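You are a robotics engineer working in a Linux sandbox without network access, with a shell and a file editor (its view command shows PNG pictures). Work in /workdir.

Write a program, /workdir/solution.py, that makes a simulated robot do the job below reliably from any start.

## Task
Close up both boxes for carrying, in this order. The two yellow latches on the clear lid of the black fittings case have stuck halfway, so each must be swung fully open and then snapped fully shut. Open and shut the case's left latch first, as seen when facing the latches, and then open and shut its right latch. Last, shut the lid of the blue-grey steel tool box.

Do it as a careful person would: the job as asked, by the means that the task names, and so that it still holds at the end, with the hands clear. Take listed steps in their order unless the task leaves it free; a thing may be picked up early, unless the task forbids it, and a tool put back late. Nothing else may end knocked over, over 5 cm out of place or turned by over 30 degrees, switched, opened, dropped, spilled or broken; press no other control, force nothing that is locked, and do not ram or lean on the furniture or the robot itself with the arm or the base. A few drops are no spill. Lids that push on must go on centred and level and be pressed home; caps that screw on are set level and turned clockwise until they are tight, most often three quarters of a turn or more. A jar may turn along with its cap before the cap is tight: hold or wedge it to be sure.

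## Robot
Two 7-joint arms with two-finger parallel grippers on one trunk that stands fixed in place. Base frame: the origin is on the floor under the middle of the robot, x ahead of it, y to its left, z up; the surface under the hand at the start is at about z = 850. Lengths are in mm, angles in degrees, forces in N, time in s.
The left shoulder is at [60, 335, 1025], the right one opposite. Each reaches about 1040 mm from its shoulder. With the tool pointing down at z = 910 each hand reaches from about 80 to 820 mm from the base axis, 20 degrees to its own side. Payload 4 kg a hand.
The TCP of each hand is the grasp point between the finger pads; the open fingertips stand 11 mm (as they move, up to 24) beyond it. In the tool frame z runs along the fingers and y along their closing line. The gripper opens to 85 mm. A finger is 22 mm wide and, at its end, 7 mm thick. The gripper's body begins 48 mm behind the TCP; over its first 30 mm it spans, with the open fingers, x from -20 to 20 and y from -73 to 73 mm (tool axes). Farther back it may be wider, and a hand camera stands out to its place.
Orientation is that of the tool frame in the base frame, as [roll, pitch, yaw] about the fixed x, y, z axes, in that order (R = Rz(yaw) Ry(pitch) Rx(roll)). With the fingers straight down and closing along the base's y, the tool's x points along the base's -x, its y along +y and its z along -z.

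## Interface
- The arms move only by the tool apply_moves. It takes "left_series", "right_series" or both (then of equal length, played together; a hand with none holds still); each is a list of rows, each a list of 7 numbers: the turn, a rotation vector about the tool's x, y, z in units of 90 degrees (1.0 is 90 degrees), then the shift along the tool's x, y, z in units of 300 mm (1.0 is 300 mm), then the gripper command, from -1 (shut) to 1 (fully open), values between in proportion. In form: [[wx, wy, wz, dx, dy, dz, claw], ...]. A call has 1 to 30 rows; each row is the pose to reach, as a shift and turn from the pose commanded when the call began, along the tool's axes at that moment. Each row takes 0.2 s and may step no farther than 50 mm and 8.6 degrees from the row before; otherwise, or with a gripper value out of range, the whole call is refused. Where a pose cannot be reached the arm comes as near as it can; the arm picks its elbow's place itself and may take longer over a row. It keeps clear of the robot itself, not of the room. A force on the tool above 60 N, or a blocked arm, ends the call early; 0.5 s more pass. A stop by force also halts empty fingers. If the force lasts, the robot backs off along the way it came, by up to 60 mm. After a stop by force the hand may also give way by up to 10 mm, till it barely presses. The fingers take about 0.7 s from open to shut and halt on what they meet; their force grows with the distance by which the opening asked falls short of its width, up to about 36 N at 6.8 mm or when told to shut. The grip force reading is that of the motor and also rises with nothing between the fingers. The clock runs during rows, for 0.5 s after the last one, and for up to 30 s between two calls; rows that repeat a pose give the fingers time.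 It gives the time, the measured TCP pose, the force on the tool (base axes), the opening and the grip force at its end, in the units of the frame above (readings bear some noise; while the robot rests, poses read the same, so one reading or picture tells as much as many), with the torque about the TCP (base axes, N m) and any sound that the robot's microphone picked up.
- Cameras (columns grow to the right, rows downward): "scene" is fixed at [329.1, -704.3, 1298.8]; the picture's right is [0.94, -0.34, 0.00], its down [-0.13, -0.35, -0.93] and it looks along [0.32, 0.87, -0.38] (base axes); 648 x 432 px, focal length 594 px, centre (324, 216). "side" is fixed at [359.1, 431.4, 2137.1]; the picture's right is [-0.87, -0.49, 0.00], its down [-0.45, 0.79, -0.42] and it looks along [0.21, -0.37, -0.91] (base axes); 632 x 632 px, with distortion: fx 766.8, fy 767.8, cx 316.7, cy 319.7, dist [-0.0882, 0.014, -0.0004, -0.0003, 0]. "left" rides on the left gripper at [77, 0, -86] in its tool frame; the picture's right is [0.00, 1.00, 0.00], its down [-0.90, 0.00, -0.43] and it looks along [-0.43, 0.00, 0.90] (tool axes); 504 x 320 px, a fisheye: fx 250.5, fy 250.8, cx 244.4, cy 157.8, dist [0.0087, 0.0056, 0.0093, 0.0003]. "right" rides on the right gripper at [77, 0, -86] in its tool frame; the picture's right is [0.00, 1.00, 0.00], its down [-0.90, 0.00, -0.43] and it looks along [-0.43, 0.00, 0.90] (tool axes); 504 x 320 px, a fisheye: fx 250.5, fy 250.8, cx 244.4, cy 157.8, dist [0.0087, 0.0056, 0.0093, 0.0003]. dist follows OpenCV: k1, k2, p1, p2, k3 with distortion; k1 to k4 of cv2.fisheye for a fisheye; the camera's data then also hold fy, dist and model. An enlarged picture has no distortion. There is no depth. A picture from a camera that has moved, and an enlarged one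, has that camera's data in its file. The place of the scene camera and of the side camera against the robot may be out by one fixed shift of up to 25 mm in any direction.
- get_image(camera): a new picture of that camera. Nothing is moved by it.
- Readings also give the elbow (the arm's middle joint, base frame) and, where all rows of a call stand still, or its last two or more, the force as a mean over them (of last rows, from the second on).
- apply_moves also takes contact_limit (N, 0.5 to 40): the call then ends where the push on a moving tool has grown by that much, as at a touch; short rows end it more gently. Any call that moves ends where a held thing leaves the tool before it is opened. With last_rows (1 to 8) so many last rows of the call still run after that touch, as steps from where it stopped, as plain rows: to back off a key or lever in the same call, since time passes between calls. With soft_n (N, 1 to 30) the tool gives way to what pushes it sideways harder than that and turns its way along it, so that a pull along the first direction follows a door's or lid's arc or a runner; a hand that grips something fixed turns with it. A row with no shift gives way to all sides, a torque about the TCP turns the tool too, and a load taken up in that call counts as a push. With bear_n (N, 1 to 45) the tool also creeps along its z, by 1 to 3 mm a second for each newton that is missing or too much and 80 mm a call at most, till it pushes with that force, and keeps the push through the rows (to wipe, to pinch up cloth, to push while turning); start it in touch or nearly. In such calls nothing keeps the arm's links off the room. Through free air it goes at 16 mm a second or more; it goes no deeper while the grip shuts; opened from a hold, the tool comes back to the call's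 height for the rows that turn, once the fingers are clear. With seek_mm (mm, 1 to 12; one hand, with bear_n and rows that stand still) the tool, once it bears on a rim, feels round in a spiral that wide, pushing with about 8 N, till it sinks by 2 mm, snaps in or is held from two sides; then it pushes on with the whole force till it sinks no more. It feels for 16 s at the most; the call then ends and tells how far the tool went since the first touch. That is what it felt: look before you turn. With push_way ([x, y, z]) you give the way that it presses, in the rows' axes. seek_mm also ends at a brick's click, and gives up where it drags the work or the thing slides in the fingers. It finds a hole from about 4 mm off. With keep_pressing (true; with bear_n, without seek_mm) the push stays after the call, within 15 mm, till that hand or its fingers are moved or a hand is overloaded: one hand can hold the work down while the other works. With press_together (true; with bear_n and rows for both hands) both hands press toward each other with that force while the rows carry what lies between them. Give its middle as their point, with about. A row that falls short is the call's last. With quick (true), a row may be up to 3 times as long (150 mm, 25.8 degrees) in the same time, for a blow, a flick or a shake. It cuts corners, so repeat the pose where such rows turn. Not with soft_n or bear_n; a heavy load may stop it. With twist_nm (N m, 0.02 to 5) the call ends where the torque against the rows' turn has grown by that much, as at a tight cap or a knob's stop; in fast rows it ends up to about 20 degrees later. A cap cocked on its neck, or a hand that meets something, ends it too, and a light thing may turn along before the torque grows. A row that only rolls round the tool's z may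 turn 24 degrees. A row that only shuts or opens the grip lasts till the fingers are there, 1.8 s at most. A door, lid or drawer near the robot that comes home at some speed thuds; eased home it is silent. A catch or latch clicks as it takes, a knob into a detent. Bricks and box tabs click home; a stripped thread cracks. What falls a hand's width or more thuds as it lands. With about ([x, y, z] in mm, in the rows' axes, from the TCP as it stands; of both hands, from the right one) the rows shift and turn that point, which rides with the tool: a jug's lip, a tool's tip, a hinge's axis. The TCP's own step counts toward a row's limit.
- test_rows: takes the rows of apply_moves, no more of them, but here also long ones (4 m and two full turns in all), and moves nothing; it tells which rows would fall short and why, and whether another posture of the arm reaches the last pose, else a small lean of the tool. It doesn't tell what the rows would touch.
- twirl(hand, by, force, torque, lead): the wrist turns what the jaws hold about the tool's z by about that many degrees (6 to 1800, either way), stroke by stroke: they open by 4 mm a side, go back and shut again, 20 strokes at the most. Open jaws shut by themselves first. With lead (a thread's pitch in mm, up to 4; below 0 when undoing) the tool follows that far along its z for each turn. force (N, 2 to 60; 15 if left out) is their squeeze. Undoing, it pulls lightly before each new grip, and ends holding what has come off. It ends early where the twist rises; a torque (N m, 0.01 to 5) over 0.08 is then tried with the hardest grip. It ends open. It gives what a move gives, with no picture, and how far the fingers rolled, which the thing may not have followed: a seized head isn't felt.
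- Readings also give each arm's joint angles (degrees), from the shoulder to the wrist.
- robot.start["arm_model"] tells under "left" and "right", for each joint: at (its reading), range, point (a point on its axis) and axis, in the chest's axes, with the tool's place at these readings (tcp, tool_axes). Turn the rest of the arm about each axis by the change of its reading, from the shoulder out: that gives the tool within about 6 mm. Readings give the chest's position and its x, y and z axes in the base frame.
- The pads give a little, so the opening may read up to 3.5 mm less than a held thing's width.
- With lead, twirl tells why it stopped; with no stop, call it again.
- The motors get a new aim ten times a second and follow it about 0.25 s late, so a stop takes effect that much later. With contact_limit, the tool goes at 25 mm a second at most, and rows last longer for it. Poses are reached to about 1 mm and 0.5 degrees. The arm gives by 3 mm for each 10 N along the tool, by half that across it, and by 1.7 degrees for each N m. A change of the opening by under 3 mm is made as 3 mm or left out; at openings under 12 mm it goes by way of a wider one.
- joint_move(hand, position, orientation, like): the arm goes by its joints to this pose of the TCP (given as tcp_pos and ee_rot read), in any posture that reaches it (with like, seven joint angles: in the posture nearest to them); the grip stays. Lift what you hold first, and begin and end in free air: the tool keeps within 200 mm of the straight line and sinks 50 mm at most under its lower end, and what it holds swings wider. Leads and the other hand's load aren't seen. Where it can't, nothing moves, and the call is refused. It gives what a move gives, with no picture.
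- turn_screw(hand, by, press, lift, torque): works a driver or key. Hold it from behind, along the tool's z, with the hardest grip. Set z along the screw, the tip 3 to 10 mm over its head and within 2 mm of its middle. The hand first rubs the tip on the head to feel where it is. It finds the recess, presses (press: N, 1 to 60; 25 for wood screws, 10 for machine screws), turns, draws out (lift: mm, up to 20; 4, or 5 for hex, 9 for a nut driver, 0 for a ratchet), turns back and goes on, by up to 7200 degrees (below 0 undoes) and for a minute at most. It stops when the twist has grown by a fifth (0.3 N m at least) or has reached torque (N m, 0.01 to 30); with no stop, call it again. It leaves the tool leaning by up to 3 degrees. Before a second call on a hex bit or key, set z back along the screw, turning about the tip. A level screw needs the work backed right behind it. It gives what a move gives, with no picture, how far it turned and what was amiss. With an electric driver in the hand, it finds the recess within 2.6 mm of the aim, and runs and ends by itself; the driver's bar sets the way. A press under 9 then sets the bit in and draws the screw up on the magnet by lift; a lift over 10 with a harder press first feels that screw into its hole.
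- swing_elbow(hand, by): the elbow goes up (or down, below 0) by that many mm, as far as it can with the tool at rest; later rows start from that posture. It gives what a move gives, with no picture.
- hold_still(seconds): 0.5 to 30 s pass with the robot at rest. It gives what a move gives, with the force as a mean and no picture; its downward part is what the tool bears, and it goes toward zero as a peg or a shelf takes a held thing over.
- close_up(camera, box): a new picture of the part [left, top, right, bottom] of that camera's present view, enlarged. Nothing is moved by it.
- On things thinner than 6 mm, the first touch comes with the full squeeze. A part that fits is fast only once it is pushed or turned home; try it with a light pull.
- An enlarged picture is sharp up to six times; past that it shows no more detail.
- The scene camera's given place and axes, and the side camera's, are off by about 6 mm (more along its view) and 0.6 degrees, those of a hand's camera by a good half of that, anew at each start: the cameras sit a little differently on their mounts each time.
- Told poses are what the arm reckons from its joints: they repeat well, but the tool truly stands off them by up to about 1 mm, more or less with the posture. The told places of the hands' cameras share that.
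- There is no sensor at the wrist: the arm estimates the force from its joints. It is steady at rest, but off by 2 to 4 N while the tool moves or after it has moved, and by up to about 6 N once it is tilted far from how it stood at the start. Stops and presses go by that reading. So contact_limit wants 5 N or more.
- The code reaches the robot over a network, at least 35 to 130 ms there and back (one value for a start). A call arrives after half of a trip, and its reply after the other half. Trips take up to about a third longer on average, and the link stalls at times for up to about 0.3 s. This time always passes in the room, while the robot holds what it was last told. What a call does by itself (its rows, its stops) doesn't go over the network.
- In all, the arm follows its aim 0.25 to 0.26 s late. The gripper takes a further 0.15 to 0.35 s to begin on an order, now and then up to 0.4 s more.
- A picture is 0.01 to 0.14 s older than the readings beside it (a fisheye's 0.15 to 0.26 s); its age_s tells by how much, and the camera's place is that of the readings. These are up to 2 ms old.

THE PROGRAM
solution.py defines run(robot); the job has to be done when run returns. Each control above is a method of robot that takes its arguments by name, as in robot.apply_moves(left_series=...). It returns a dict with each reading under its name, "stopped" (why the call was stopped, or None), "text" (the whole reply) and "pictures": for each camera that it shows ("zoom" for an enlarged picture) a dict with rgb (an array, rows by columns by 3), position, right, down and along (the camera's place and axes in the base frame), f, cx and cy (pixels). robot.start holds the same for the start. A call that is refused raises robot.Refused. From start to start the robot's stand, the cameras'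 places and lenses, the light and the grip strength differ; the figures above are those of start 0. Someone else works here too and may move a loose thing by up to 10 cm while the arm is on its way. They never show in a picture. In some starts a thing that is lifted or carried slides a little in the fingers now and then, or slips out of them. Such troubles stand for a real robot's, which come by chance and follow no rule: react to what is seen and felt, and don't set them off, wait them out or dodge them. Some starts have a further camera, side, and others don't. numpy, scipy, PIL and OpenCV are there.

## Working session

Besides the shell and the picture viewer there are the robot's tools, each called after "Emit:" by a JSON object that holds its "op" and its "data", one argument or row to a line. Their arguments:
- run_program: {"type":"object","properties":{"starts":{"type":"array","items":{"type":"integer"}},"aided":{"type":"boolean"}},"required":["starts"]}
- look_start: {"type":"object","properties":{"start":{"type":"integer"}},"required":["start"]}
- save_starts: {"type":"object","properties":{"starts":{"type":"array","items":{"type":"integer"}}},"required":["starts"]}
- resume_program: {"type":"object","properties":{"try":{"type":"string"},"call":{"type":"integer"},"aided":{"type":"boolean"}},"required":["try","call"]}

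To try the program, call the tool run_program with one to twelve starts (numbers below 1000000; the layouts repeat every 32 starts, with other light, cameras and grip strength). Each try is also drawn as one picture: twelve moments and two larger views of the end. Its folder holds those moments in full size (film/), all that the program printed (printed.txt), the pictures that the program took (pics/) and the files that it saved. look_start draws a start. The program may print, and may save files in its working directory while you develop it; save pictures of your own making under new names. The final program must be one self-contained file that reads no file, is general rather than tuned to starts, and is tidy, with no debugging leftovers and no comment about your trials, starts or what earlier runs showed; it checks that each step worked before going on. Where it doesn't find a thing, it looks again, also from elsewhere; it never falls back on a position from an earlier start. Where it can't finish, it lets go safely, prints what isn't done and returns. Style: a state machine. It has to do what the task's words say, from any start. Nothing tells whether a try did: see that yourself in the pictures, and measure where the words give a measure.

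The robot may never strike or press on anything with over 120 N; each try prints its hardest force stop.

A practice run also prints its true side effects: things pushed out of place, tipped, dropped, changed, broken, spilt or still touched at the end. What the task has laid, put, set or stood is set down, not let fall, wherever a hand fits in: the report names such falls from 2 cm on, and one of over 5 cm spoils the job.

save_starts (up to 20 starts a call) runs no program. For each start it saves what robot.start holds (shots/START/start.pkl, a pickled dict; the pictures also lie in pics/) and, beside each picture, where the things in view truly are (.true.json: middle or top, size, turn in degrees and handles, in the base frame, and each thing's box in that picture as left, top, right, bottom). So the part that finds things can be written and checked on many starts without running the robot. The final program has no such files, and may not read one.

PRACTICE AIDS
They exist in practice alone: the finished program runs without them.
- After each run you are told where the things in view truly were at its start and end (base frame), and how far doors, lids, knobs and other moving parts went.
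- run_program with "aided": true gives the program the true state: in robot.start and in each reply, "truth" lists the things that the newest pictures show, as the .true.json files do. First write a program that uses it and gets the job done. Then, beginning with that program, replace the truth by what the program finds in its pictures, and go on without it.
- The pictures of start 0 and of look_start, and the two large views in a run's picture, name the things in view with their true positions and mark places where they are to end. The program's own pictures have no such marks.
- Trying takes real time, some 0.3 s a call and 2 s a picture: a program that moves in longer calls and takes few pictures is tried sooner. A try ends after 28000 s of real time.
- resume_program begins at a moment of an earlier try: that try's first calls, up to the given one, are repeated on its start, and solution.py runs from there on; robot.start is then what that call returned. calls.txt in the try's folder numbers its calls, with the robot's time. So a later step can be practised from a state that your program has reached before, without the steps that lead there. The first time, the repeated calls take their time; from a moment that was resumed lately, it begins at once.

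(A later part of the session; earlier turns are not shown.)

```bash
cd /workdir; mkdir -p dev; cat > dev/summ.py <<'E'
import pickle,json,glob,os,sys
import numpy as np
for s in sorted(map(int,os.listdir('shots'))):
    d=pickle.load(open(f'shots/{s}/start.pkl','rb'))
    T={}
    for f in glob.glob(f'shots/{s}/pics/*.true.json'):
        for t in json.load(open(f))['things']: T[t['name']]=t
    print(s,list(d['pictures']),'L',d['left_tcp_pos'],d['left_ee_rot'],'R',d['right_tcp_pos'],'chest',d['chest position'],'scene',d['pictures']['scene']['position'])
    for n in ['left case latch','right case latch','tool box lid','steel tool box']:
        t=T.get(n)
        if t: print('    ',n,{k:v for k,v in t.items() if k not in('name','box','moves')})
    print('    ',[k for k in T if 'mm' not in k and 'latch' not in k and 'tool box' not in k])
E
python3 dev/summ.py; python3 -c "import cv2,scipy,numpy;print(cv2.__version__,scipy.__version__,numpy.__version__)"; python3 -c "import matplotlib"; python3 -c "import torch"; python3 -c "import sklearn"
```

```text
0 ['scene', 'right', 'left', 'side'] L [435.7, 147.5, 1125.6] [180.0, 0.0, -180.0] R [319.4, -198.5, 1205.6] chest [0.1, 0.1, 1024.5] scene [ 329.1 -704.3 1298.8]
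     left case latch {'centre': [638.0, 4.0, 919.0], 'handles': [[624.0, 7.0, 911.0]], 'axis': [0.18, 0.98, 0.0], 'pivot': [650.0, 2.0, 925.0], 'now': 40.0, 'shut_open': [0.0, 80.0]}
     right case latch {'centre': [636.0, -300.0, 919.0], 'handles': [[622.0, -302.0, 911.0]], 'axis': [-0.17, 0.99, 0.0], 'pivot': [648.0, -297.0, 925.0], 'now': 40.0, 'shut_open': [0.0, 80.0]}
     tool box lid {'centre': [774.0, 360.0, 1018.0], 'handles': [[736.0, 385.0, 1008.0]], 'axis': [-1.0, -0.03, 0.0], 'pivot': [777.0, 331.0, 917.0], 'now': 105.0, 'shut_open': [0.0, 105.0]}
     steel tool box {'centre': [780.0, 229.0, 883.0], 'size': [195.0, 315.0, 66.0], 'yaw': -88.0, 'tilt': 0, 'foot_top_z': [850.0, 916.0]}
     ['cardboard strip', 'pliers', 'marker pen', 'stop end']
1 ['scene', 'right', 'left', 'side'] L [371.2, 63.3, 1150.7] [179.9, -0.1, -179.9] R [378.8, -261.0, 1194.6] chest [0.1, 0.0, 1024.6] scene [ 466.9 -765.4 1294.5]
     left case latch {'centre': [638.0, -46.0, 919.0], 'handles': [[624.0, -43.0, 911.0]], 'axis': [0.18, 0.98, 0.0], 'pivot': [650.0, -48.0, 925.0], 'now': 40.0, 'shut_open': [0.0, 80.0]}
     right case latch {'centre': [636.0, -350.0, 919.0], 'handles': [[622.0, -352.0, 911.0]], 'axis': [-0.17, 0.99, 0.0], 'pivot': [648.0, -347.0, 925.0], 'now': 40.0, 'shut_open': [0.0, 80.0]}
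     tool box lid {'centre': [774.0, 310.0, 1018.0], 'handles': [[736.0, 335.0, 1008.0]], 'axis': [-1.0, -0.03, 0.0], 'pivot': [777.0, 281.0, 917.0], 'now': 105.0, 'shut_open': [0.0, 105.0]}
     ['cardboard strip']
2 ['scene', 'right', 'left', 'side'] L [364.8, 90.3, 1184.1] [-180.0, 0.0, 179.9] R [390.2, -243.6, 1160.8] chest [0.1, -0.1, 1024.8] scene [ 178.1  689.9 1309. ]
     left case latch {'centre': [538.0, -46.0, 919.0], 'handles': [[524.0, -43.0, 911.0]], 'axis': [0.18, 0.98, 0.0], 'pivot': [550.0, -48.0, 925.0], 'now': 40.0, 'shut_open': [0.0, 80.0]}
     right case latch {'centre': [536.0, -349.0, 919.0], 'handles': [[522.0, -352.0, 911.0]], 'axis': [-0.17, 0.99, 0.0], 'pivot': [548.0, -347.0, 925.0], 'now': 40.0, 'shut_open': [0.0, 80.0]}
     tool box lid {'centre': [674.0, 310.0, 1018.0], 'handles': [[635.0, 335.0, 1008.0]], 'axis': [-1.0, -0.03, 0.0], 'pivot': [677.0, 281.0, 917.0], 'now': 105.0, 'shut_open': [0.0, 105.0]}
     ['cardboard strip']
3 ['scene', 'right', 'left', 'side'] L [373.7, 45.3, 1247.4] [180.0, -0.1, -179.9] R [409.0, -358.1, 1156.9] chest [-0.0, 0.0, 1024.6] scene [1032.5 -632.5 1324.4]
     left case latch {'centre': [588.0, -96.0, 919.0], 'handles': [[574.0, -93.0, 911.0]], 'axis': [0.18, 0.98, 0.0], 'pivot': [600.0, -98.0, 925.0], 'now': 40.0, 'shut_open': [0.0, 80.0]}
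     right case latch {'centre': [586.0, -400.0, 919.0], 'handles': [[572.0, -402.0, 911.0]], 'axis': [-0.17, 0.99, 0.0], 'pivot': [598.0, -397.0, 925.0], 'now': 40.0, 'shut_open': [0.0, 80.0]}
     tool box lid {'centre': [724.0, 260.0, 1018.0], 'handles': [[686.0, 285.0, 1008.0]], 'axis': [-1.0, -0.03, 0.0], 'pivot': [727.0, 231.0, 917.0], 'now': 105.0, 'shut_open': [0.0, 105.0]}
     ['cardboard strip', 'case divider']
4 ['scene', 'right', 'left', 'side'] L [370.3, 68.0, 1163.0] [-179.9, -0.1, -179.9] R [331.5, -176.3, 1223.2] chest [0.1, -0.0, 1024.9] scene [ 256.5 -712.9 1343.7]
     left case latch {'centre': [588.0, -46.0, 919.0], 'handles': [[574.0, -43.0, 911.0]], 'axis': [0.18, 0.98, 0.0], 'pivot': [600.0, -48.0, 925.0], 'now': 40.0, 'shut_open': [0.0, 80.0]}
     right case latch {'centre': [586.0, -350.0, 919.0], 'handles': [[572.0, -352.0, 911.0]], 'axis': [-0.17, 0.99, 0.0], 'pivot': [598.0, -347.0, 925.0], 'now': 40.0, 'shut_open': [0.0, 80.0]}
     tool box lid {'centre': [724.0, 310.0, 1018.0], 'handles': [[686.0, 335.0, 1008.0]], 'axis': [-1.0, -0.03, 0.0], 'pivot': [727.0, 281.0, 917.0], 'now': 105.0, 'shut_open': [0.0, 105.0]}
     ['cardboard strip', 'marker pen', 'pliers']
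5 ['scene', 'right', 'left', 'side'] L [426.5, 172.3, 1125.5] [-180.0, 0.0, 180.0] R [335.0, -171.3, 1179.5] chest [0.0, 0.0, 1024.7] scene [ 542.2 -754.4 1200.2]
     left case latch {'centre': [638.0, 4.0, 919.0], 'handles': [[624.0, 7.0, 911.0]], 'axis': [0.18, 0.98, 0.0], 'pivot': [650.0, 2.0, 925.0], 'now': 40.0, 'shut_open': [0.0, 80.0]}
     right case latch {'centre': [636.0, -300.0, 919.0], 'handles': [[622.0, -302.0, 911.0]], 'axis': [-0.17, 0.99, 0.0], 'pivot': [648.0, -297.0, 925.0], 'now': 40.0, 'shut_open': [0.0, 80.0]}
     tool box lid {'centre': [774.0, 360.0, 1018.0], 'handles': [[736.0, 385.0, 1008.0]], 'axis': [-1.0, -0.03, 0.0], 'pivot': [777.0, 331.0, 917.0], 'now': 105.0, 'shut_open': [0.0, 105.0]}
     steel tool box {'centre': [780.0, 229.0, 883.0], 'size': [195.0, 315.0, 66.0], 'yaw': -88.0, 'tilt': 0, 'foot_top_z': [850.0, 916.0]}
     ['pliers', 'cardboard strip', 'marker pen', 'stop end']
6 ['scene', 'right', 'left', 'side'] L [447.4, 106.0, 1125.5] [-180.0, 0.0, 180.0] R [408.9, -209.9, 1125.4] chest [-0.0, -0.1, 1025.0] scene [ 124.1  630.9 1227. ]
     left case latch {'centre': [638.0, -46.0, 919.0], 'handles': [[624.0, -43.0, 911.0]], 'axis': [0.18, 0.98, 0.0], 'pivot': [650.0, -48.0, 925.0], 'now': 40.0, 'shut_open': [0.0, 80.0]}
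     right case latch {'centre': [636.0, -349.0, 919.0], 'handles': [[622.0, -352.0, 911.0]], 'axis': [-0.17, 0.99, 0.0], 'pivot': [648.0, -347.0, 925.0], 'now': 40.0, 'shut_open': [0.0, 80.0]}
     tool box lid {'centre': [774.0, 310.0, 1018.0], 'handles': [[735.0, 335.0, 1008.0]], 'axis': [-1.0, -0.03, 0.0], 'pivot': [777.0, 281.0, 917.0], 'now': 105.0, 'shut_open': [0.0, 105.0]}
     ['cardboard strip', 'pliers', 'marker pen', 'stop end']
7 ['scene', 'right', 'left', 'side'] L [371.7, 57.7, 1169.7] [180.0, 0.0, 180.0] R [392.6, -239.1, 1125.6] chest [0.1, -0.1, 1024.9] scene [ 379.2 -758.9 1316.6]
     left case latch {'centre': [538.0, -46.0, 919.0], 'handles': [[524.0, -43.0, 911.0]], 'axis': [0.18, 0.98, 0.0], 'pivot': [550.0, -48.0, 925.0], 'now': 40.0, 'shut_open': [0.0, 80.0]}
     right case latch {'centre': [536.0, -349.0, 919.0], 'handles': [[522.0, -352.0, 911.0]], 'axis': [-0.17, 0.99, 0.0], 'pivot': [548.0, -347.0, 925.0], 'now': 40.0, 'shut_open': [0.0, 80.0]}
     tool box lid {'centre': [674.0, 310.0, 1018.0], 'handles': [[635.0, 335.0, 1008.0]], 'axis': [-1.0, -0.03, 0.0], 'pivot': [677.0, 281.0, 917.0], 'now': 105.0, 'shut_open': [0.0, 105.0]}
     ['cardboard strip']
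8 ['scene', 'right', 'left', 'side'] L [368.9, 72.2, 1160.4] [-180.0, 0.1, 179.9] R [349.3, -300.0, 1202.9] chest [0.0, 0.0, 1025.0] scene [ 244.2 -779.2 1263.5]
     left case latch {'centre': [588.0, -96.0, 919.0], 'handles': [[574.0, -93.0, 911.0]], 'axis': [0.18, 0.98, 0.0], 'pivot': [600.0, -98.0, 925.0], 'now': 40.0, 'shut_open': [0.0, 80.0]}
     right case latch {'centre': [586.0, -400.0, 919.0], 'handles': [[572.0, -402.0, 911.0]], 'axis': [-0.17, 0.99, 0.0], 'pivot': [598.0, -397.0, 925.0], 'now': 40.0, 'shut_open': [0.0, 80.0]}
     tool box lid {'centre': [724.0, 260.0, 1018.0], 'handles': [[686.0, 285.0, 1008.0]], 'axis': [-1.0, -0.03, 0.0], 'pivot': [727.0, 231.0, 917.0], 'now': 105.0, 'shut_open': [0.0, 105.0]}
     ['cardboard strip', 'pliers', 'marker pen', 'stop end']
9 ['scene', 'right', 'left', 'side'] L [437.9, 140.1, 1125.1] [-180.0, 0.1, 179.9] R [388.0, -246.9, 1184.3] chest [0.0, -0.0, 1024.6] scene [ 333.3 -750.9 1285.9]
     left case latch {'centre': [588.0, -46.0, 919.0], 'handles': [[574.0, -43.0, 911.0]], 'axis': [0.18, 0.98, 0.0], 'pivot': [600.0, -48.0, 925.0], 'now': 40.0, 'shut_open': [0.0, 80.0]}
     right case latch {'centre': [586.0, -349.0, 919.0], 'handles': [[572.0, -352.0, 911.0]], 'axis': [-0.17, 0.99, 0.0], 'pivot': [598.0, -347.0, 925.0], 'now': 40.0, 'shut_open': [0.0, 80.0]}
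     tool box lid {'centre': [724.0, 310.0, 1018.0], 'handles': [[685.0, 335.0, 1008.0]], 'axis': [-1.0, -0.03, 0.0], 'pivot': [727.0, 281.0, 917.0], 'now': 105.0, 'shut_open': [0.0, 105.0]}
     steel tool box {'centre': [730.0, 180.0, 883.0], 'size': [195.0, 315.0, 66.0], 'yaw': -88.0, 'tilt': 0, 'foot_top_z': [850.0, 916.0]}
     ['pliers', 'marker pen', 'stop end', 'cardboard strip', 'adjustable spanner']
10 ['scene', 'right', 'left', 'side'] L [419.4, 188.8, 1125.5] [180.0, 0.0, -180.0] R [339.3, -162.3, 1212.6] chest [-0.1, 0.2, 1024.7] scene [ 152.7 -973.1 1449.7]
     left case latch {'centre': [638.0, 4.0, 919.0], 'handles': [[624.0, 7.0, 911.0]], 'axis': [0.18, 0.98, 0.0], 'pivot': [650.0, 2.0, 925.0], 'now': 40.0, 'shut_open': [0.0, 80.0]}
     right case latch {'centre': [636.0, -300.0, 919.0], 'handles': [[622.0, -302.0, 911.0]], 'axis': [-0.17, 0.99, 0.0], 'pivot': [648.0, -297.0, 925.0], 'now': 40.0, 'shut_open': [0.0, 80.0]}
     tool box lid {'centre': [774.0, 360.0, 1018.0], 'handles': [[736.0, 385.0, 1008.0]], 'axis': [-1.0, -0.03, 0.0], 'pivot': [777.0, 331.0, 917.0], 'now': 105.0, 'shut_open': [0.0, 105.0]}
     steel tool box {'centre': [780.0, 229.0, 883.0], 'size': [195.0, 315.0, 66.0], 'yaw': -88.0, 'tilt': 0, 'foot_top_z': [850.0, 916.0]}
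     ['pliers', 'stop end', 'marker pen', 'cardboard strip']
11 ['scene', 'right', 'left', 'side'] L [363.0, 98.8, 1206.3] [180.0, 0.0, 180.0] R [322.4, -193.8, 1194.6] chest [-0.1, -0.2, 1024.8] scene [ 302.6 -722.2 1359.5]
     left case latch {'centre': [638.0, -46.0, 919.0], 'handles': [[624.0, -43.0, 911.0]], 'axis': [0.18, 0.98, 0.0], 'pivot': [650.0, -48.0, 925.0], 'now': 40.0, 'shut_open': [0.0, 80.0]}
     right case latch {'centre': [636.0, -349.0, 919.0], 'handles': [[622.0, -352.0, 911.0]], 'axis': [-0.17, 0.99, 0.0], 'pivot': [648.0, -347.0, 925.0], 'now': 40.0, 'shut_open': [0.0, 80.0]}
     tool box lid {'centre': [774.0, 310.0, 1018.0], 'handles': [[735.0, 335.0, 1008.0]], 'axis': [-1.0, -0.03, 0.0], 'pivot': [777.0, 281.0, 917.0], 'now': 105.0, 'shut_open': [0.0, 105.0]}
     []
12 ['scene', 'right', 'left', 'side'] L [358.3, 114.3, 1194.8] [-180.0, 0.0, -180.0] R [388.6, -247.3, 1186.1] chest [0.3, 0.0, 1024.9] scene [ 209.1  700.9 1312.5]
     left case latch {'centre': [538.0, -46.0, 919.0], 'handles': [[524.0, -43.0, 911.0]], 'axis': [0.18, 0.98, 0.0], 'pivot': [550.0, -48.0, 925.0], 'now': 40.0, 'shut_open': [0.0, 80.0]}
     right case latch {'centre': [536.0, -349.0, 919.0], 'handles': [[522.0, -352.0, 911.0]], 'axis': [-0.17, 0.99, 0.0], 'pivot': [548.0, -347.0, 925.0], 'now': 40.0, 'shut_open': [0.0, 80.0]}
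     tool box lid {'centre': [674.0, 310.0, 1018.0], 'handles': [[635.0, 335.0, 1008.0]], 'axis': [-1.0, -0.03, 0.0], 'pivot': [677.0, 281.0, 917.0], 'now': 105.0, 'shut_open': [0.0, 105.0]}
     ['cardboard strip']
13 ['scene', 'right', 'left', 'side'] L [369.2, 71.0, 1157.6] [179.9, 0.1, 179.9] R [322.7, -193.3, 1227.5] chest [-0.1, -0.1, 1024.7] scene [ 319.2 -826.7 1181. ]
     left case latch {'centre': [588.0, -96.0, 919.0], 'handles': [[574.0, -93.0, 911.0]], 'axis': [0.18, 0.98, 0.0], 'pivot': [600.0, -98.0, 925.0], 'now': 40.0, 'shut_open': [0.0, 80.0]}
     right case latch {'centre': [586.0, -400.0, 919.0], 'handles': [[572.0, -402.0, 911.0]], 'axis': [-0.17, 0.99, 0.0], 'pivot': [598.0, -397.0, 925.0], 'now': 40.0, 'shut_open': [0.0, 80.0]}
     tool box lid {'centre': [724.0, 260.0, 1018.0], 'handles': [[686.0, 285.0, 1008.0]], 'axis': [-1.0, -0.03, 0.0], 'pivot': [727.0, 231.0, 917.0], 'now': 105.0, 'shut_open': [0.0, 105.0]}
     ['cardboard strip', 'pliers', 'marker pen', 'stop end']
14 ['scene', 'right', 'left', 'side'] L [363.0, 99.4, 1181.2] [180.0, 0.0, -180.0] R [391.4, -240.8, 1125.4] chest [0.1, -0.3, 1024.9] scene [ 101.7  655.3 1201.7]
     left case latch {'centre': [588.0, -46.0, 919.0], 'handles': [[574.0, -43.0, 911.0]], 'axis': [0.18, 0.98, 0.0], 'pivot': [600.0, -48.0, 925.0], 'now': 40.0, 'shut_open': [0.0, 80.0]}
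     right case latch {'centre': [586.0, -350.0, 919.0], 'handles': [[572.0, -352.0, 911.0]], 'axis': [-0.17, 0.99, 0.0], 'pivot': [598.0, -347.0, 925.0], 'now': 40.0, 'shut_open': [0.0, 80.0]}
     tool box lid {'centre': [724.0, 310.0, 1018.0], 'handles': [[686.0, 335.0, 1008.0]], 'axis': [-1.0, -0.03, 0.0], 'pivot': [727.0, 281.0, 917.0], 'now': 105.0, 'shut_open': [0.0, 105.0]}
     ['cardboard strip']
15 ['scene', 'right', 'left', 'side'] L [352.1, 133.3, 1205.8] [-180.0, 0.0, -179.9] R [348.7, -141.1, 1212.9] chest [-0.1, -0.0, 1024.7] scene [ 380.4 -707.2 1302.6]
     left case latch {'centre': [638.0, 4.0, 919.0], 'handles': [[624.0, 7.0, 911.0]], 'axis': [0.18, 0.98, 0.0], 'pivot': [650.0, 2.0, 925.0], 'now': 40.0, 'shut_open': [0.0, 80.0]}
     right case latch {'centre': [636.0, -300.0, 919.0], 'handles': [[622.0, -302.0, 911.0]], 'axis': [-0.17, 0.99, 0.0], 'pivot': [648.0, -297.0, 925.0], 'now': 40.0, 'shut_open': [0.0, 80.0]}
     tool box lid {'centre': [774.0, 360.0, 1018.0], 'handles': [[736.0, 385.0, 1008.0]], 'axis': [-1.0, -0.03, 0.0], 'pivot': [777.0, 331.0, 917.0], 'now': 105.0, 'shut_open': [0.0, 105.0]}
     []
16 ['scene', 'right', 'left', 'side'] L [363.6, 95.4, 1179.0] [179.9, 0.1, 179.9] R [410.5, -206.8, 1125.8] chest [0.0, 0.2, 1024.8] scene [   70.4 -1022.2  1283. ]
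     left case latch {'centre': [638.0, -46.0, 919.0], 'handles': [[624.0, -43.0, 911.0]], 'axis': [0.18, 0.98, 0.0], 'pivot': [650.0, -48.0, 925.0], 'now': 40.0, 'shut_open': [0.0, 80.0]}
     right case latch {'centre': [636.0, -350.0, 919.0], 'handles': [[622.0, -352.0, 911.0]], 'axis': [-0.17, 0.99, 0.0], 'pivot': [648.0, -347.0, 925.0], 'now': 40.0, 'shut_open': [0.0, 80.0]}
     tool box lid {'centre': [774.0, 310.0, 1018.0], 'handles': [[736.0, 335.0, 1008.0]], 'axis': [-1.0, -0.03, 0.0], 'pivot': [777.0, 281.0, 917.0], 'now': 105.0, 'shut_open': [0.0, 105.0]}
     ['cardboard strip']
17 ['scene', 'right', 'left', 'side'] L [362.9, 99.0, 1209.1] [-180.0, 0.0, -180.0] R [406.9, -214.7, 1164.0] chest [0.0, -0.0, 1025.0] scene [ 341.1 -753.6 1324.3]
     left case latch {'centre': [538.0, -46.0, 919.0], 'handles': [[524.0, -43.0, 911.0]], 'axis': [0.18, 0.98, 0.0], 'pivot': [550.0, -48.0, 925.0], 'now': 40.0, 'shut_open': [0.0, 80.0]}
     right case latch {'centre': [536.0, -350.0, 919.0], 'handles': [[522.0, -352.0, 911.0]], 'axis': [-0.17, 0.99, 0.0], 'pivot': [548.0, -347.0, 925.0], 'now': 40.0, 'shut_open': [0.0, 80.0]}
     tool box lid {'centre': [674.0, 310.0, 1018.0], 'handles': [[636.0, 335.0, 1008.0]], 'axis': [-1.0, -0.03, 0.0], 'pivot': [677.0, 281.0, 917.0], 'now': 105.0, 'shut_open': [0.0, 105.0]}
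     ['cardboard strip']
18 ['scene', 'right', 'left', 'side'] L [367.6, 79.9, 1177.1] [180.0, 0.0, -180.0] R [344.1, -305.1, 1210.1] chest [-0.0, -0.1, 1024.9] scene [ 373.8 -810.3 1291.5]
     left case latch {'centre': [588.0, -96.0, 919.0], 'handles': [[574.0, -93.0, 911.0]], 'axis': [0.18, 0.98, 0.0], 'pivot': [600.0, -98.0, 925.0], 'now': 40.0, 'shut_open': [0.0, 80.0]}
     right case latch {'centre': [586.0, -400.0, 919.0], 'handles': [[572.0, -402.0, 911.0]], 'axis': [-0.17, 0.99, 0.0], 'pivot': [598.0, -397.0, 925.0], 'now': 40.0, 'shut_open': [0.0, 80.0]}
     tool box lid {'centre': [724.0, 260.0, 1018.0], 'handles': [[686.0, 285.0, 1008.0]], 'axis': [-1.0, -0.03, 0.0], 'pivot': [727.0, 231.0, 917.0], 'now': 105.0, 'shut_open': [0.0, 105.0]}
     ['pliers', 'marker pen', 'cardboard strip', 'stop end']
19 ['scene', 'right', 'left', 'side'] L [371.0, 62.3, 1164.3] [-180.0, 0.0, -180.0] R [334.3, -172.5, 1214.2] chest [-0.1, -0.0, 1025.0] scene [ 794.5 -728.5 1289.5]
     left case latch {'centre': [588.0, -46.0, 919.0], 'handles': [[574.0, -43.0, 911.0]], 'axis': [0.18, 0.98, 0.0], 'pivot': [600.0, -48.0, 925.0], 'now': 40.0, 'shut_open': [0.0, 80.0]}
     right case latch {'centre': [586.0, -350.0, 919.0], 'handles': [[572.0, -352.0, 911.0]], 'axis': [-0.17, 0.99, 0.0], 'pivot': [598.0, -347.0, 925.0], 'now': 40.0, 'shut_open': [0.0, 80.0]}
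     tool box lid {'centre': [724.0, 310.0, 1018.0], 'handles': [[686.0, 335.0, 1008.0]], 'axis': [-1.0, -0.03, 0.0], 'pivot': [727.0, 281.0, 917.0], 'now': 105.0, 'shut_open': [0.0, 105.0]}
     ['cardboard strip', 'marker pen', 'pliers']
20 ['scene', 'right', 'left', 'side'] L [357.9, 115.8, 1209.5] [180.0, -0.1, -180.0] R [319.8, -197.4, 1193.4] chest [0.1, 0.1, 1024.8] scene [   7.1  613.8 1264.6]
     left case latch {'centre': [638.0, 4.0, 919.0], 'handles': [[624.0, 7.0, 911.0]], 'axis': [0.18, 0.98, 0.0], 'pivot': [650.0, 2.0, 925.0], 'now': 40.0, 'shut_open': [0.0, 80.0]}
     right case latch {'centre': [636.0, -299.0, 919.0], 'handles': [[622.0, -302.0, 911.0]], 'axis': [-0.17, 0.99, 0.0], 'pivot': [648.0, -297.0, 925.0], 'now': 40.0, 'shut_open': [0.0, 80.0]}
     tool box lid {'centre': [774.0, 360.0, 1018.0], 'handles': [[735.0, 385.0, 1008.0]], 'axis': [-1.0, -0.03, 0.0], 'pivot': [777.0, 331.0, 917.0], 'now': 105.0, 'shut_open': [0.0, 105.0]}
     []
21 ['scene', 'right', 'left', 'side'] L [444.2, 117.8, 1125.8] [-180.0, 0.0, 179.9] R [407.4, -212.9, 1151.6] chest [0.0, 0.2, 1024.9] scene [ 905.3 -664.  1372.2]
     left case latch {'centre': [638.0, -46.0, 919.0], 'handles': [[624.0, -43.0, 911.0]], 'axis': [0.18, 0.98, 0.0], 'pivot': [650.0, -48.0, 925.0], 'now': 40.0, 'shut_open': [0.0, 80.0]}
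     right case latch {'centre': [636.0, -350.0, 919.0], 'handles': [[622.0, -352.0, 911.0]], 'axis': [-0.17, 0.99, 0.0], 'pivot': [648.0, -347.0, 925.0], 'now': 40.0, 'shut_open': [0.0, 80.0]}
     tool box lid {'centre': [774.0, 310.0, 1018.0], 'handles': [[736.0, 335.0, 1008.0]], 'axis': [-1.0, -0.03, 0.0], 'pivot': [777.0, 281.0, 917.0], 'now': 105.0, 'shut_open': [0.0, 105.0]}
     ['pliers', 'marker pen', 'cardboard strip', 'stop end']
22 ['scene', 'right', 'left', 'side'] L [369.6, 69.8, 1209.7] [-179.9, 0.0, -179.9] R [386.7, -248.6, 1157.5] chest [0.1, -0.0, 1024.8] scene [ 436.6 -795.6 1207.9]
     left case latch {'centre': [538.0, -46.0, 919.0], 'handles': [[524.0, -43.0, 911.0]], 'axis': [0.18, 0.98, 0.0], 'pivot': [550.0, -48.0, 925.0], 'now': 40.0, 'shut_open': [0.0, 80.0]}
     right case latch {'centre': [536.0, -349.0, 919.0], 'handles': [[522.0, -352.0, 911.0]], 'axis': [-0.17, 0.99, 0.0], 'pivot': [548.0, -347.0, 925.0], 'now': 40.0, 'shut_open': [0.0, 80.0]}
     tool box lid {'centre': [674.0, 310.0, 1018.0], 'handles': [[635.0, 335.0, 1008.0]], 'axis': [-1.0, -0.03, 0.0], 'pivot': [677.0, 281.0, 917.0], 'now': 105.0, 'shut_open': [0.0, 105.0]}
     ['cardboard strip']
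23 ['scene', 'right', 'left', 'side'] L [365.7, 85.6, 1179.4] [-180.0, -0.1, 179.9] R [374.8, -268.1, 1172.2] chest [-0.1, 0.0, 1024.7] scene [ 321.1  670.  1311.8]
     left case latch {'centre': [588.0, -96.0, 919.0], 'handles': [[574.0, -93.0, 911.0]], 'axis': [0.18, 0.98, 0.0], 'pivot': [600.0, -98.0, 925.0], 'now': 40.0, 'shut_open': [0.0, 80.0]}
     right case latch {'centre': [586.0, -400.0, 919.0], 'handles': [[572.0, -402.0, 911.0]], 'axis': [-0.17, 0.99, 0.0], 'pivot': [598.0, -397.0, 925.0], 'now': 40.0, 'shut_open': [0.0, 80.0]}
     tool box lid {'centre': [724.0, 260.0, 1018.0], 'handles': [[686.0, 285.0, 1008.0]], 'axis': [-1.0, -0.03, 0.0], 'pivot': [727.0, 231.0, 917.0], 'now': 105.0, 'shut_open': [0.0, 105.0]}
     ['cardboard strip', 'pliers']
24 ['scene', 'right', 'left', 'side'] L [364.8, 91.7, 1189.7] [-180.0, 0.0, 180.0] R [316.1, -203.5, 1230.5] chest [-0.0, -0.0, 1024.7] scene [ 102.3  661.  1221.1]
     left case latch {'centre': [588.0, -46.0, 919.0], 'handles': [[574.0, -43.0, 911.0]], 'axis': [0.18, 0.98, 0.0], 'pivot': [600.0, -48.0, 925.0], 'now': 40.0, 'shut_open': [0.0, 80.0]}
     right case latch {'centre': [586.0, -350.0, 919.0], 'handles': [[572.0, -352.0, 911.0]], 'axis': [-0.17, 0.99, 0.0], 'pivot': [598.0, -347.0, 925.0], 'now': 40.0, 'shut_open': [0.0, 80.0]}
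     tool box lid {'centre': [724.0, 310.0, 1018.0], 'handles': [[686.0, 335.0, 1008.0]], 'axis': [-1.0, -0.03, 0.0], 'pivot': [727.0, 281.0, 917.0], 'now': 105.0, 'shut_open': [0.0, 105.0]}
     ['cardboard strip']
25 ['scene', 'right', 'left', 'side'] L [448.5, 101.7, 1125.9] [179.9, 0.1, 179.9] R [416.7, -349.0, 1172.4] chest [-0.1, -0.1, 1024.7] scene [ 382.1 -794.8 1332.2]
     left case latch {'centre': [588.0, -96.0, 919.0], 'handles': [[574.0, -93.0, 911.0]], 'axis': [0.18, 0.98, 0.0], 'pivot': [600.0, -98.0, 925.0], 'now': 40.0, 'shut_open': [0.0, 80.0]}
     right case latch {'centre': [586.0, -399.0, 919.0], 'handles': [[572.0, -402.0, 911.0]], 'axis': [-0.17, 0.99, 0.0], 'pivot': [598.0, -397.0, 925.0], 'now': 40.0, 'shut_open': [0.0, 80.0]}
     tool box lid {'centre': [724.0, 260.0, 1018.0], 'handles': [[685.0, 285.0, 1008.0]], 'axis': [-1.0, -0.03, 0.0], 'pivot': [727.0, 231.0, 917.0], 'now': 105.0, 'shut_open': [0.0, 105.0]}
     steel tool box {'centre': [730.0, 130.0, 883.0], 'size': [195.0, 315.0, 66.0], 'yaw': -88.0, 'tilt': 0, 'foot_top_z': [850.0, 916.0]}
     ['pliers', 'marker pen', 'stop end', 'cardboard strip', 'adjustable spanner']
26 ['scene', 'right', 'left', 'side'] L [445.6, 112.3, 1125.4] [180.0, 0.0, -180.0] R [410.6, -207.7, 1125.9] chest [-0.0, 0.1, 1024.7] scene [1002.2 -567.  1369.8]
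     left case latch {'centre': [588.0, -46.0, 919.0], 'handles': [[574.0, -43.0, 911.0]], 'axis': [0.18, 0.98, 0.0], 'pivot': [600.0, -48.0, 925.0], 'now': 40.0, 'shut_open': [0.0, 80.0]}
     right case latch {'centre': [586.0, -350.0, 919.0], 'handles': [[572.0, -352.0, 911.0]], 'axis': [-0.17, 0.99, 0.0], 'pivot': [598.0, -347.0, 925.0], 'now': 40.0, 'shut_open': [0.0, 80.0]}
     tool box lid {'centre': [724.0, 310.0, 1018.0], 'handles': [[686.0, 335.0, 1008.0]], 'axis': [-1.0, -0.03, 0.0], 'pivot': [727.0, 281.0, 917.0], 'now': 105.0, 'shut_open': [0.0, 105.0]}
     ['cardboard strip', 'pliers', 'marker pen']
27 ['scene', 'right', 'left', 'side'] L [447.8, 102.6, 1125.4] [180.0, 0.0, 179.9] R [312.4, -209.6, 1235.8] chest [0.0, 0.1, 1024.9] scene [1005.  -657.1 1304.2]
     left case latch {'centre': [588.0, -96.0, 919.0], 'handles': [[574.0, -93.0, 911.0]], 'axis': [0.18, 0.98, 0.0], 'pivot': [600.0, -98.0, 925.0], 'now': 40.0, 'shut_open': [0.0, 80.0]}
     right case latch {'centre': [586.0, -400.0, 919.0], 'handles': [[572.0, -402.0, 911.0]], 'axis': [-0.17, 0.99, 0.0], 'pivot': [598.0, -397.0, 925.0], 'now': 40.0, 'shut_open': [0.0, 80.0]}
     tool box lid {'centre': [724.0, 260.0, 1018.0], 'handles': [[686.0, 285.0, 1008.0]], 'axis': [-1.0, -0.03, 0.0], 'pivot': [727.0, 231.0, 917.0], 'now': 105.0, 'shut_open': [0.0, 105.0]}
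     steel tool box {'centre': [730.0, 129.0, 883.0], 'size': [195.0, 315.0, 66.0], 'yaw': -88.0, 'tilt': 0, 'foot_top_z': [850.0, 916.0]}
     ['pliers', 'marker pen', 'stop end', 'cardboard strip', 'adjustable spanner']
28 ['scene', 'right', 'left', 'side'] L [438.1, 139.9, 1125.4] [-180.0, 0.0, 180.0] R [382.5, -254.4, 1147.4] chest [-0.1, -0.1, 1024.9] scene [ 130.7  610.7 1374.3]
     left case latch {'centre': [588.0, -46.0, 919.0], 'handles': [[574.0, -43.0, 911.0]], 'axis': [0.18, 0.98, 0.0], 'pivot': [600.0, -48.0, 925.0], 'now': 40.0, 'shut_open': [0.0, 80.0]}
     right case latch {'centre': [586.0, -349.0, 919.0], 'handles': [[572.0, -352.0, 911.0]], 'axis': [-0.17, 0.99, 0.0], 'pivot': [598.0, -347.0, 925.0], 'now': 40.0, 'shut_open': [0.0, 80.0]}
     tool box lid {'centre': [724.0, 310.0, 1018.0], 'handles': [[685.0, 335.0, 1008.0]], 'axis': [-1.0, -0.03, 0.0], 'pivot': [727.0, 281.0, 917.0], 'now': 105.0, 'shut_open': [0.0, 105.0]}
     steel tool box {'centre': [730.0, 180.0, 883.0], 'size': [195.0, 315.0, 66.0], 'yaw': -88.0, 'tilt': 0, 'foot_top_z': [850.0, 916.0]}
     ['pliers', 'marker pen', 'stop end', 'cardboard strip']
29 ['scene', 'right', 'left', 'side'] L [357.4, 117.4, 1182.7] [180.0, -0.2, 180.0] R [374.5, -267.1, 1192.0] chest [-0.1, -0.1, 1024.8] scene [ 143.2  663.5 1263.9]
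     left case latch {'centre': [588.0, -46.0, 919.0], 'handles': [[574.0, -43.0, 911.0]], 'axis': [0.18, 0.98, 0.0], 'pivot': [600.0, -48.0, 925.0], 'now': 40.0, 'shut_open': [0.0, 80.0]}
     right case latch {'centre': [586.0, -350.0, 919.0], 'handles': [[572.0, -352.0, 911.0]], 'axis': [-0.17, 0.99, 0.0], 'pivot': [598.0, -347.0, 925.0], 'now': 40.0, 'shut_open': [0.0, 80.0]}
     tool box lid {'centre': [724.0, 310.0, 1018.0], 'handles': [[686.0, 335.0, 1008.0]], 'axis': [-1.0, -0.03, 0.0], 'pivot': [727.0, 281.0, 917.0], 'now': 105.0, 'shut_open': [0.0, 105.0]}
     ['cardboard strip']
30 ['scene', 'right', 'left', 'side'] L [437.8, 139.8, 1125.0] [-180.0, 0.0, 179.9] R [316.5, -203.2, 1220.0] chest [0.1, 0.1, 1024.9] scene [1028.1 -573.8 1326.5]
     left case latch {'centre': [588.0, -46.0, 919.0], 'handles': [[574.0, -43.0, 911.0]], 'axis': [0.18, 0.98, 0.0], 'pivot': [600.0, -48.0, 925.0], 'now': 40.0, 'shut_open': [0.0, 80.0]}
     right case latch {'centre': [586.0, -350.0, 919.0], 'handles': [[572.0, -352.0, 911.0]], 'axis': [-0.17, 0.99, 0.0], 'pivot': [598.0, -347.0, 925.0], 'now': 40.0, 'shut_open': [0.0, 80.0]}
     tool box lid {'centre': [724.0, 310.0, 1018.0], 'handles': [[686.0, 335.0, 1008.0]], 'axis': [-1.0, -0.03, 0.0], 'pivot': [727.0, 281.0, 917.0], 'now': 105.0, 'shut_open': [0.0, 105.0]}
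     steel tool box {'centre': [730.0, 179.0, 883.0], 'size': [195.0, 315.0, 66.0], 'yaw': -88.0, 'tilt': 0, 'foot_top_z': [850.0, 916.0]}
     ['pliers', 'marker pen', 'stop end', 'cardboard strip', 'adjustable spanner']
31 ['scene', 'right', 'left', 'side'] L [371.6, 57.3, 1202.3] [-180.0, 0.0, 179.9] R [367.9, -275.5, 1194.9] chest [-0.1, -0.0, 1024.8] scene [  52.3  586.4 1312.2]
     left case latch {'centre': [588.0, -46.0, 919.0], 'handles': [[574.0, -43.0, 911.0]], 'axis': [0.18, 0.98, 0.0], 'pivot': [600.0, -48.0, 925.0], 'now': 40.0, 'shut_open': [0.0, 80.0]}
     right case latch {'centre': [586.0, -350.0, 919.0], 'handles': [[572.0, -352.0, 911.0]], 'axis': [-0.17, 0.99, 0.0], 'pivot': [598.0, -347.0, 925.0], 'now': 40.0, 'shut_open': [0.0, 80.0]}
     tool box lid {'centre': [724.0, 310.0, 1018.0], 'handles': [[686.0, 335.0, 1008.0]], 'axis': [-1.0, -0.03, 0.0], 'pivot': [727.0, 281.0, 917.0], 'now': 105.0, 'shut_open': [0.0, 105.0]}
     ['cardboard strip']
4.12.0 1.16.1 2.3.5Traceback (most recent call last):
  File "<string>", line 1, in <module>
    import matplotlib
ModuleNotFoundError: No module named 'matplotlib'
Traceback (most recent call last):
  File "<string>", line 1, in <module>
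    import torch
ModuleNotFoundError: No module named 'torch'
Traceback (most recent call last):
  File "<string>", line 1, in <module>
    import sklearn
ModuleNotFoundError: No module named 'sklearn'
```

```bash
cd /workdir; cat > dev/mont.py <<'E'
import sys,pickle,numpy as np,cv2
def mont(ims,cols,scale=1.0):
    ims=[cv2.resize(i,None,fx=scale,fy=scale,interpolation=cv2.INTER_AREA if scale<1 else cv2.INTER_CUBIC) for i in ims]
    h=max(i.shape[0] for i in ims);w=max(i.shape[1] for i in ims)
    rows=(len(ims)+cols-1)//cols
    o=np.zeros((rows*h,cols*w,3),np.uint8)
    for k,i in enumerate(ims):
        o[k//cols*h:k//cols*h+i.shape[0],k%cols*w:k%cols*w+i.shape[1]]=i
    return o
if __name__=='__main__':
    out=sys.argv[1];cols=int(sys.argv[2]);sc=float(sys.argv[3])
    ims=[]
    for f in sys.argv[4:]:
        i=cv2.imread(f); cv2.putText(i,f[-28:],(3,14),0,0.45,(0,255,0),1); ims.append(i)
    cv2.imwrite(out,mont(ims,cols,sc))
E
python3 dev/mont.py dev/m1.png 3 1 shots/{0,2,3,6,13,16}/pics/000_scene.png; python3 dev/mont.py dev/m2.png 3 1 shots/{0,2,3,6,13,16}/pics/000_side.png
```

```text
(no output)
```

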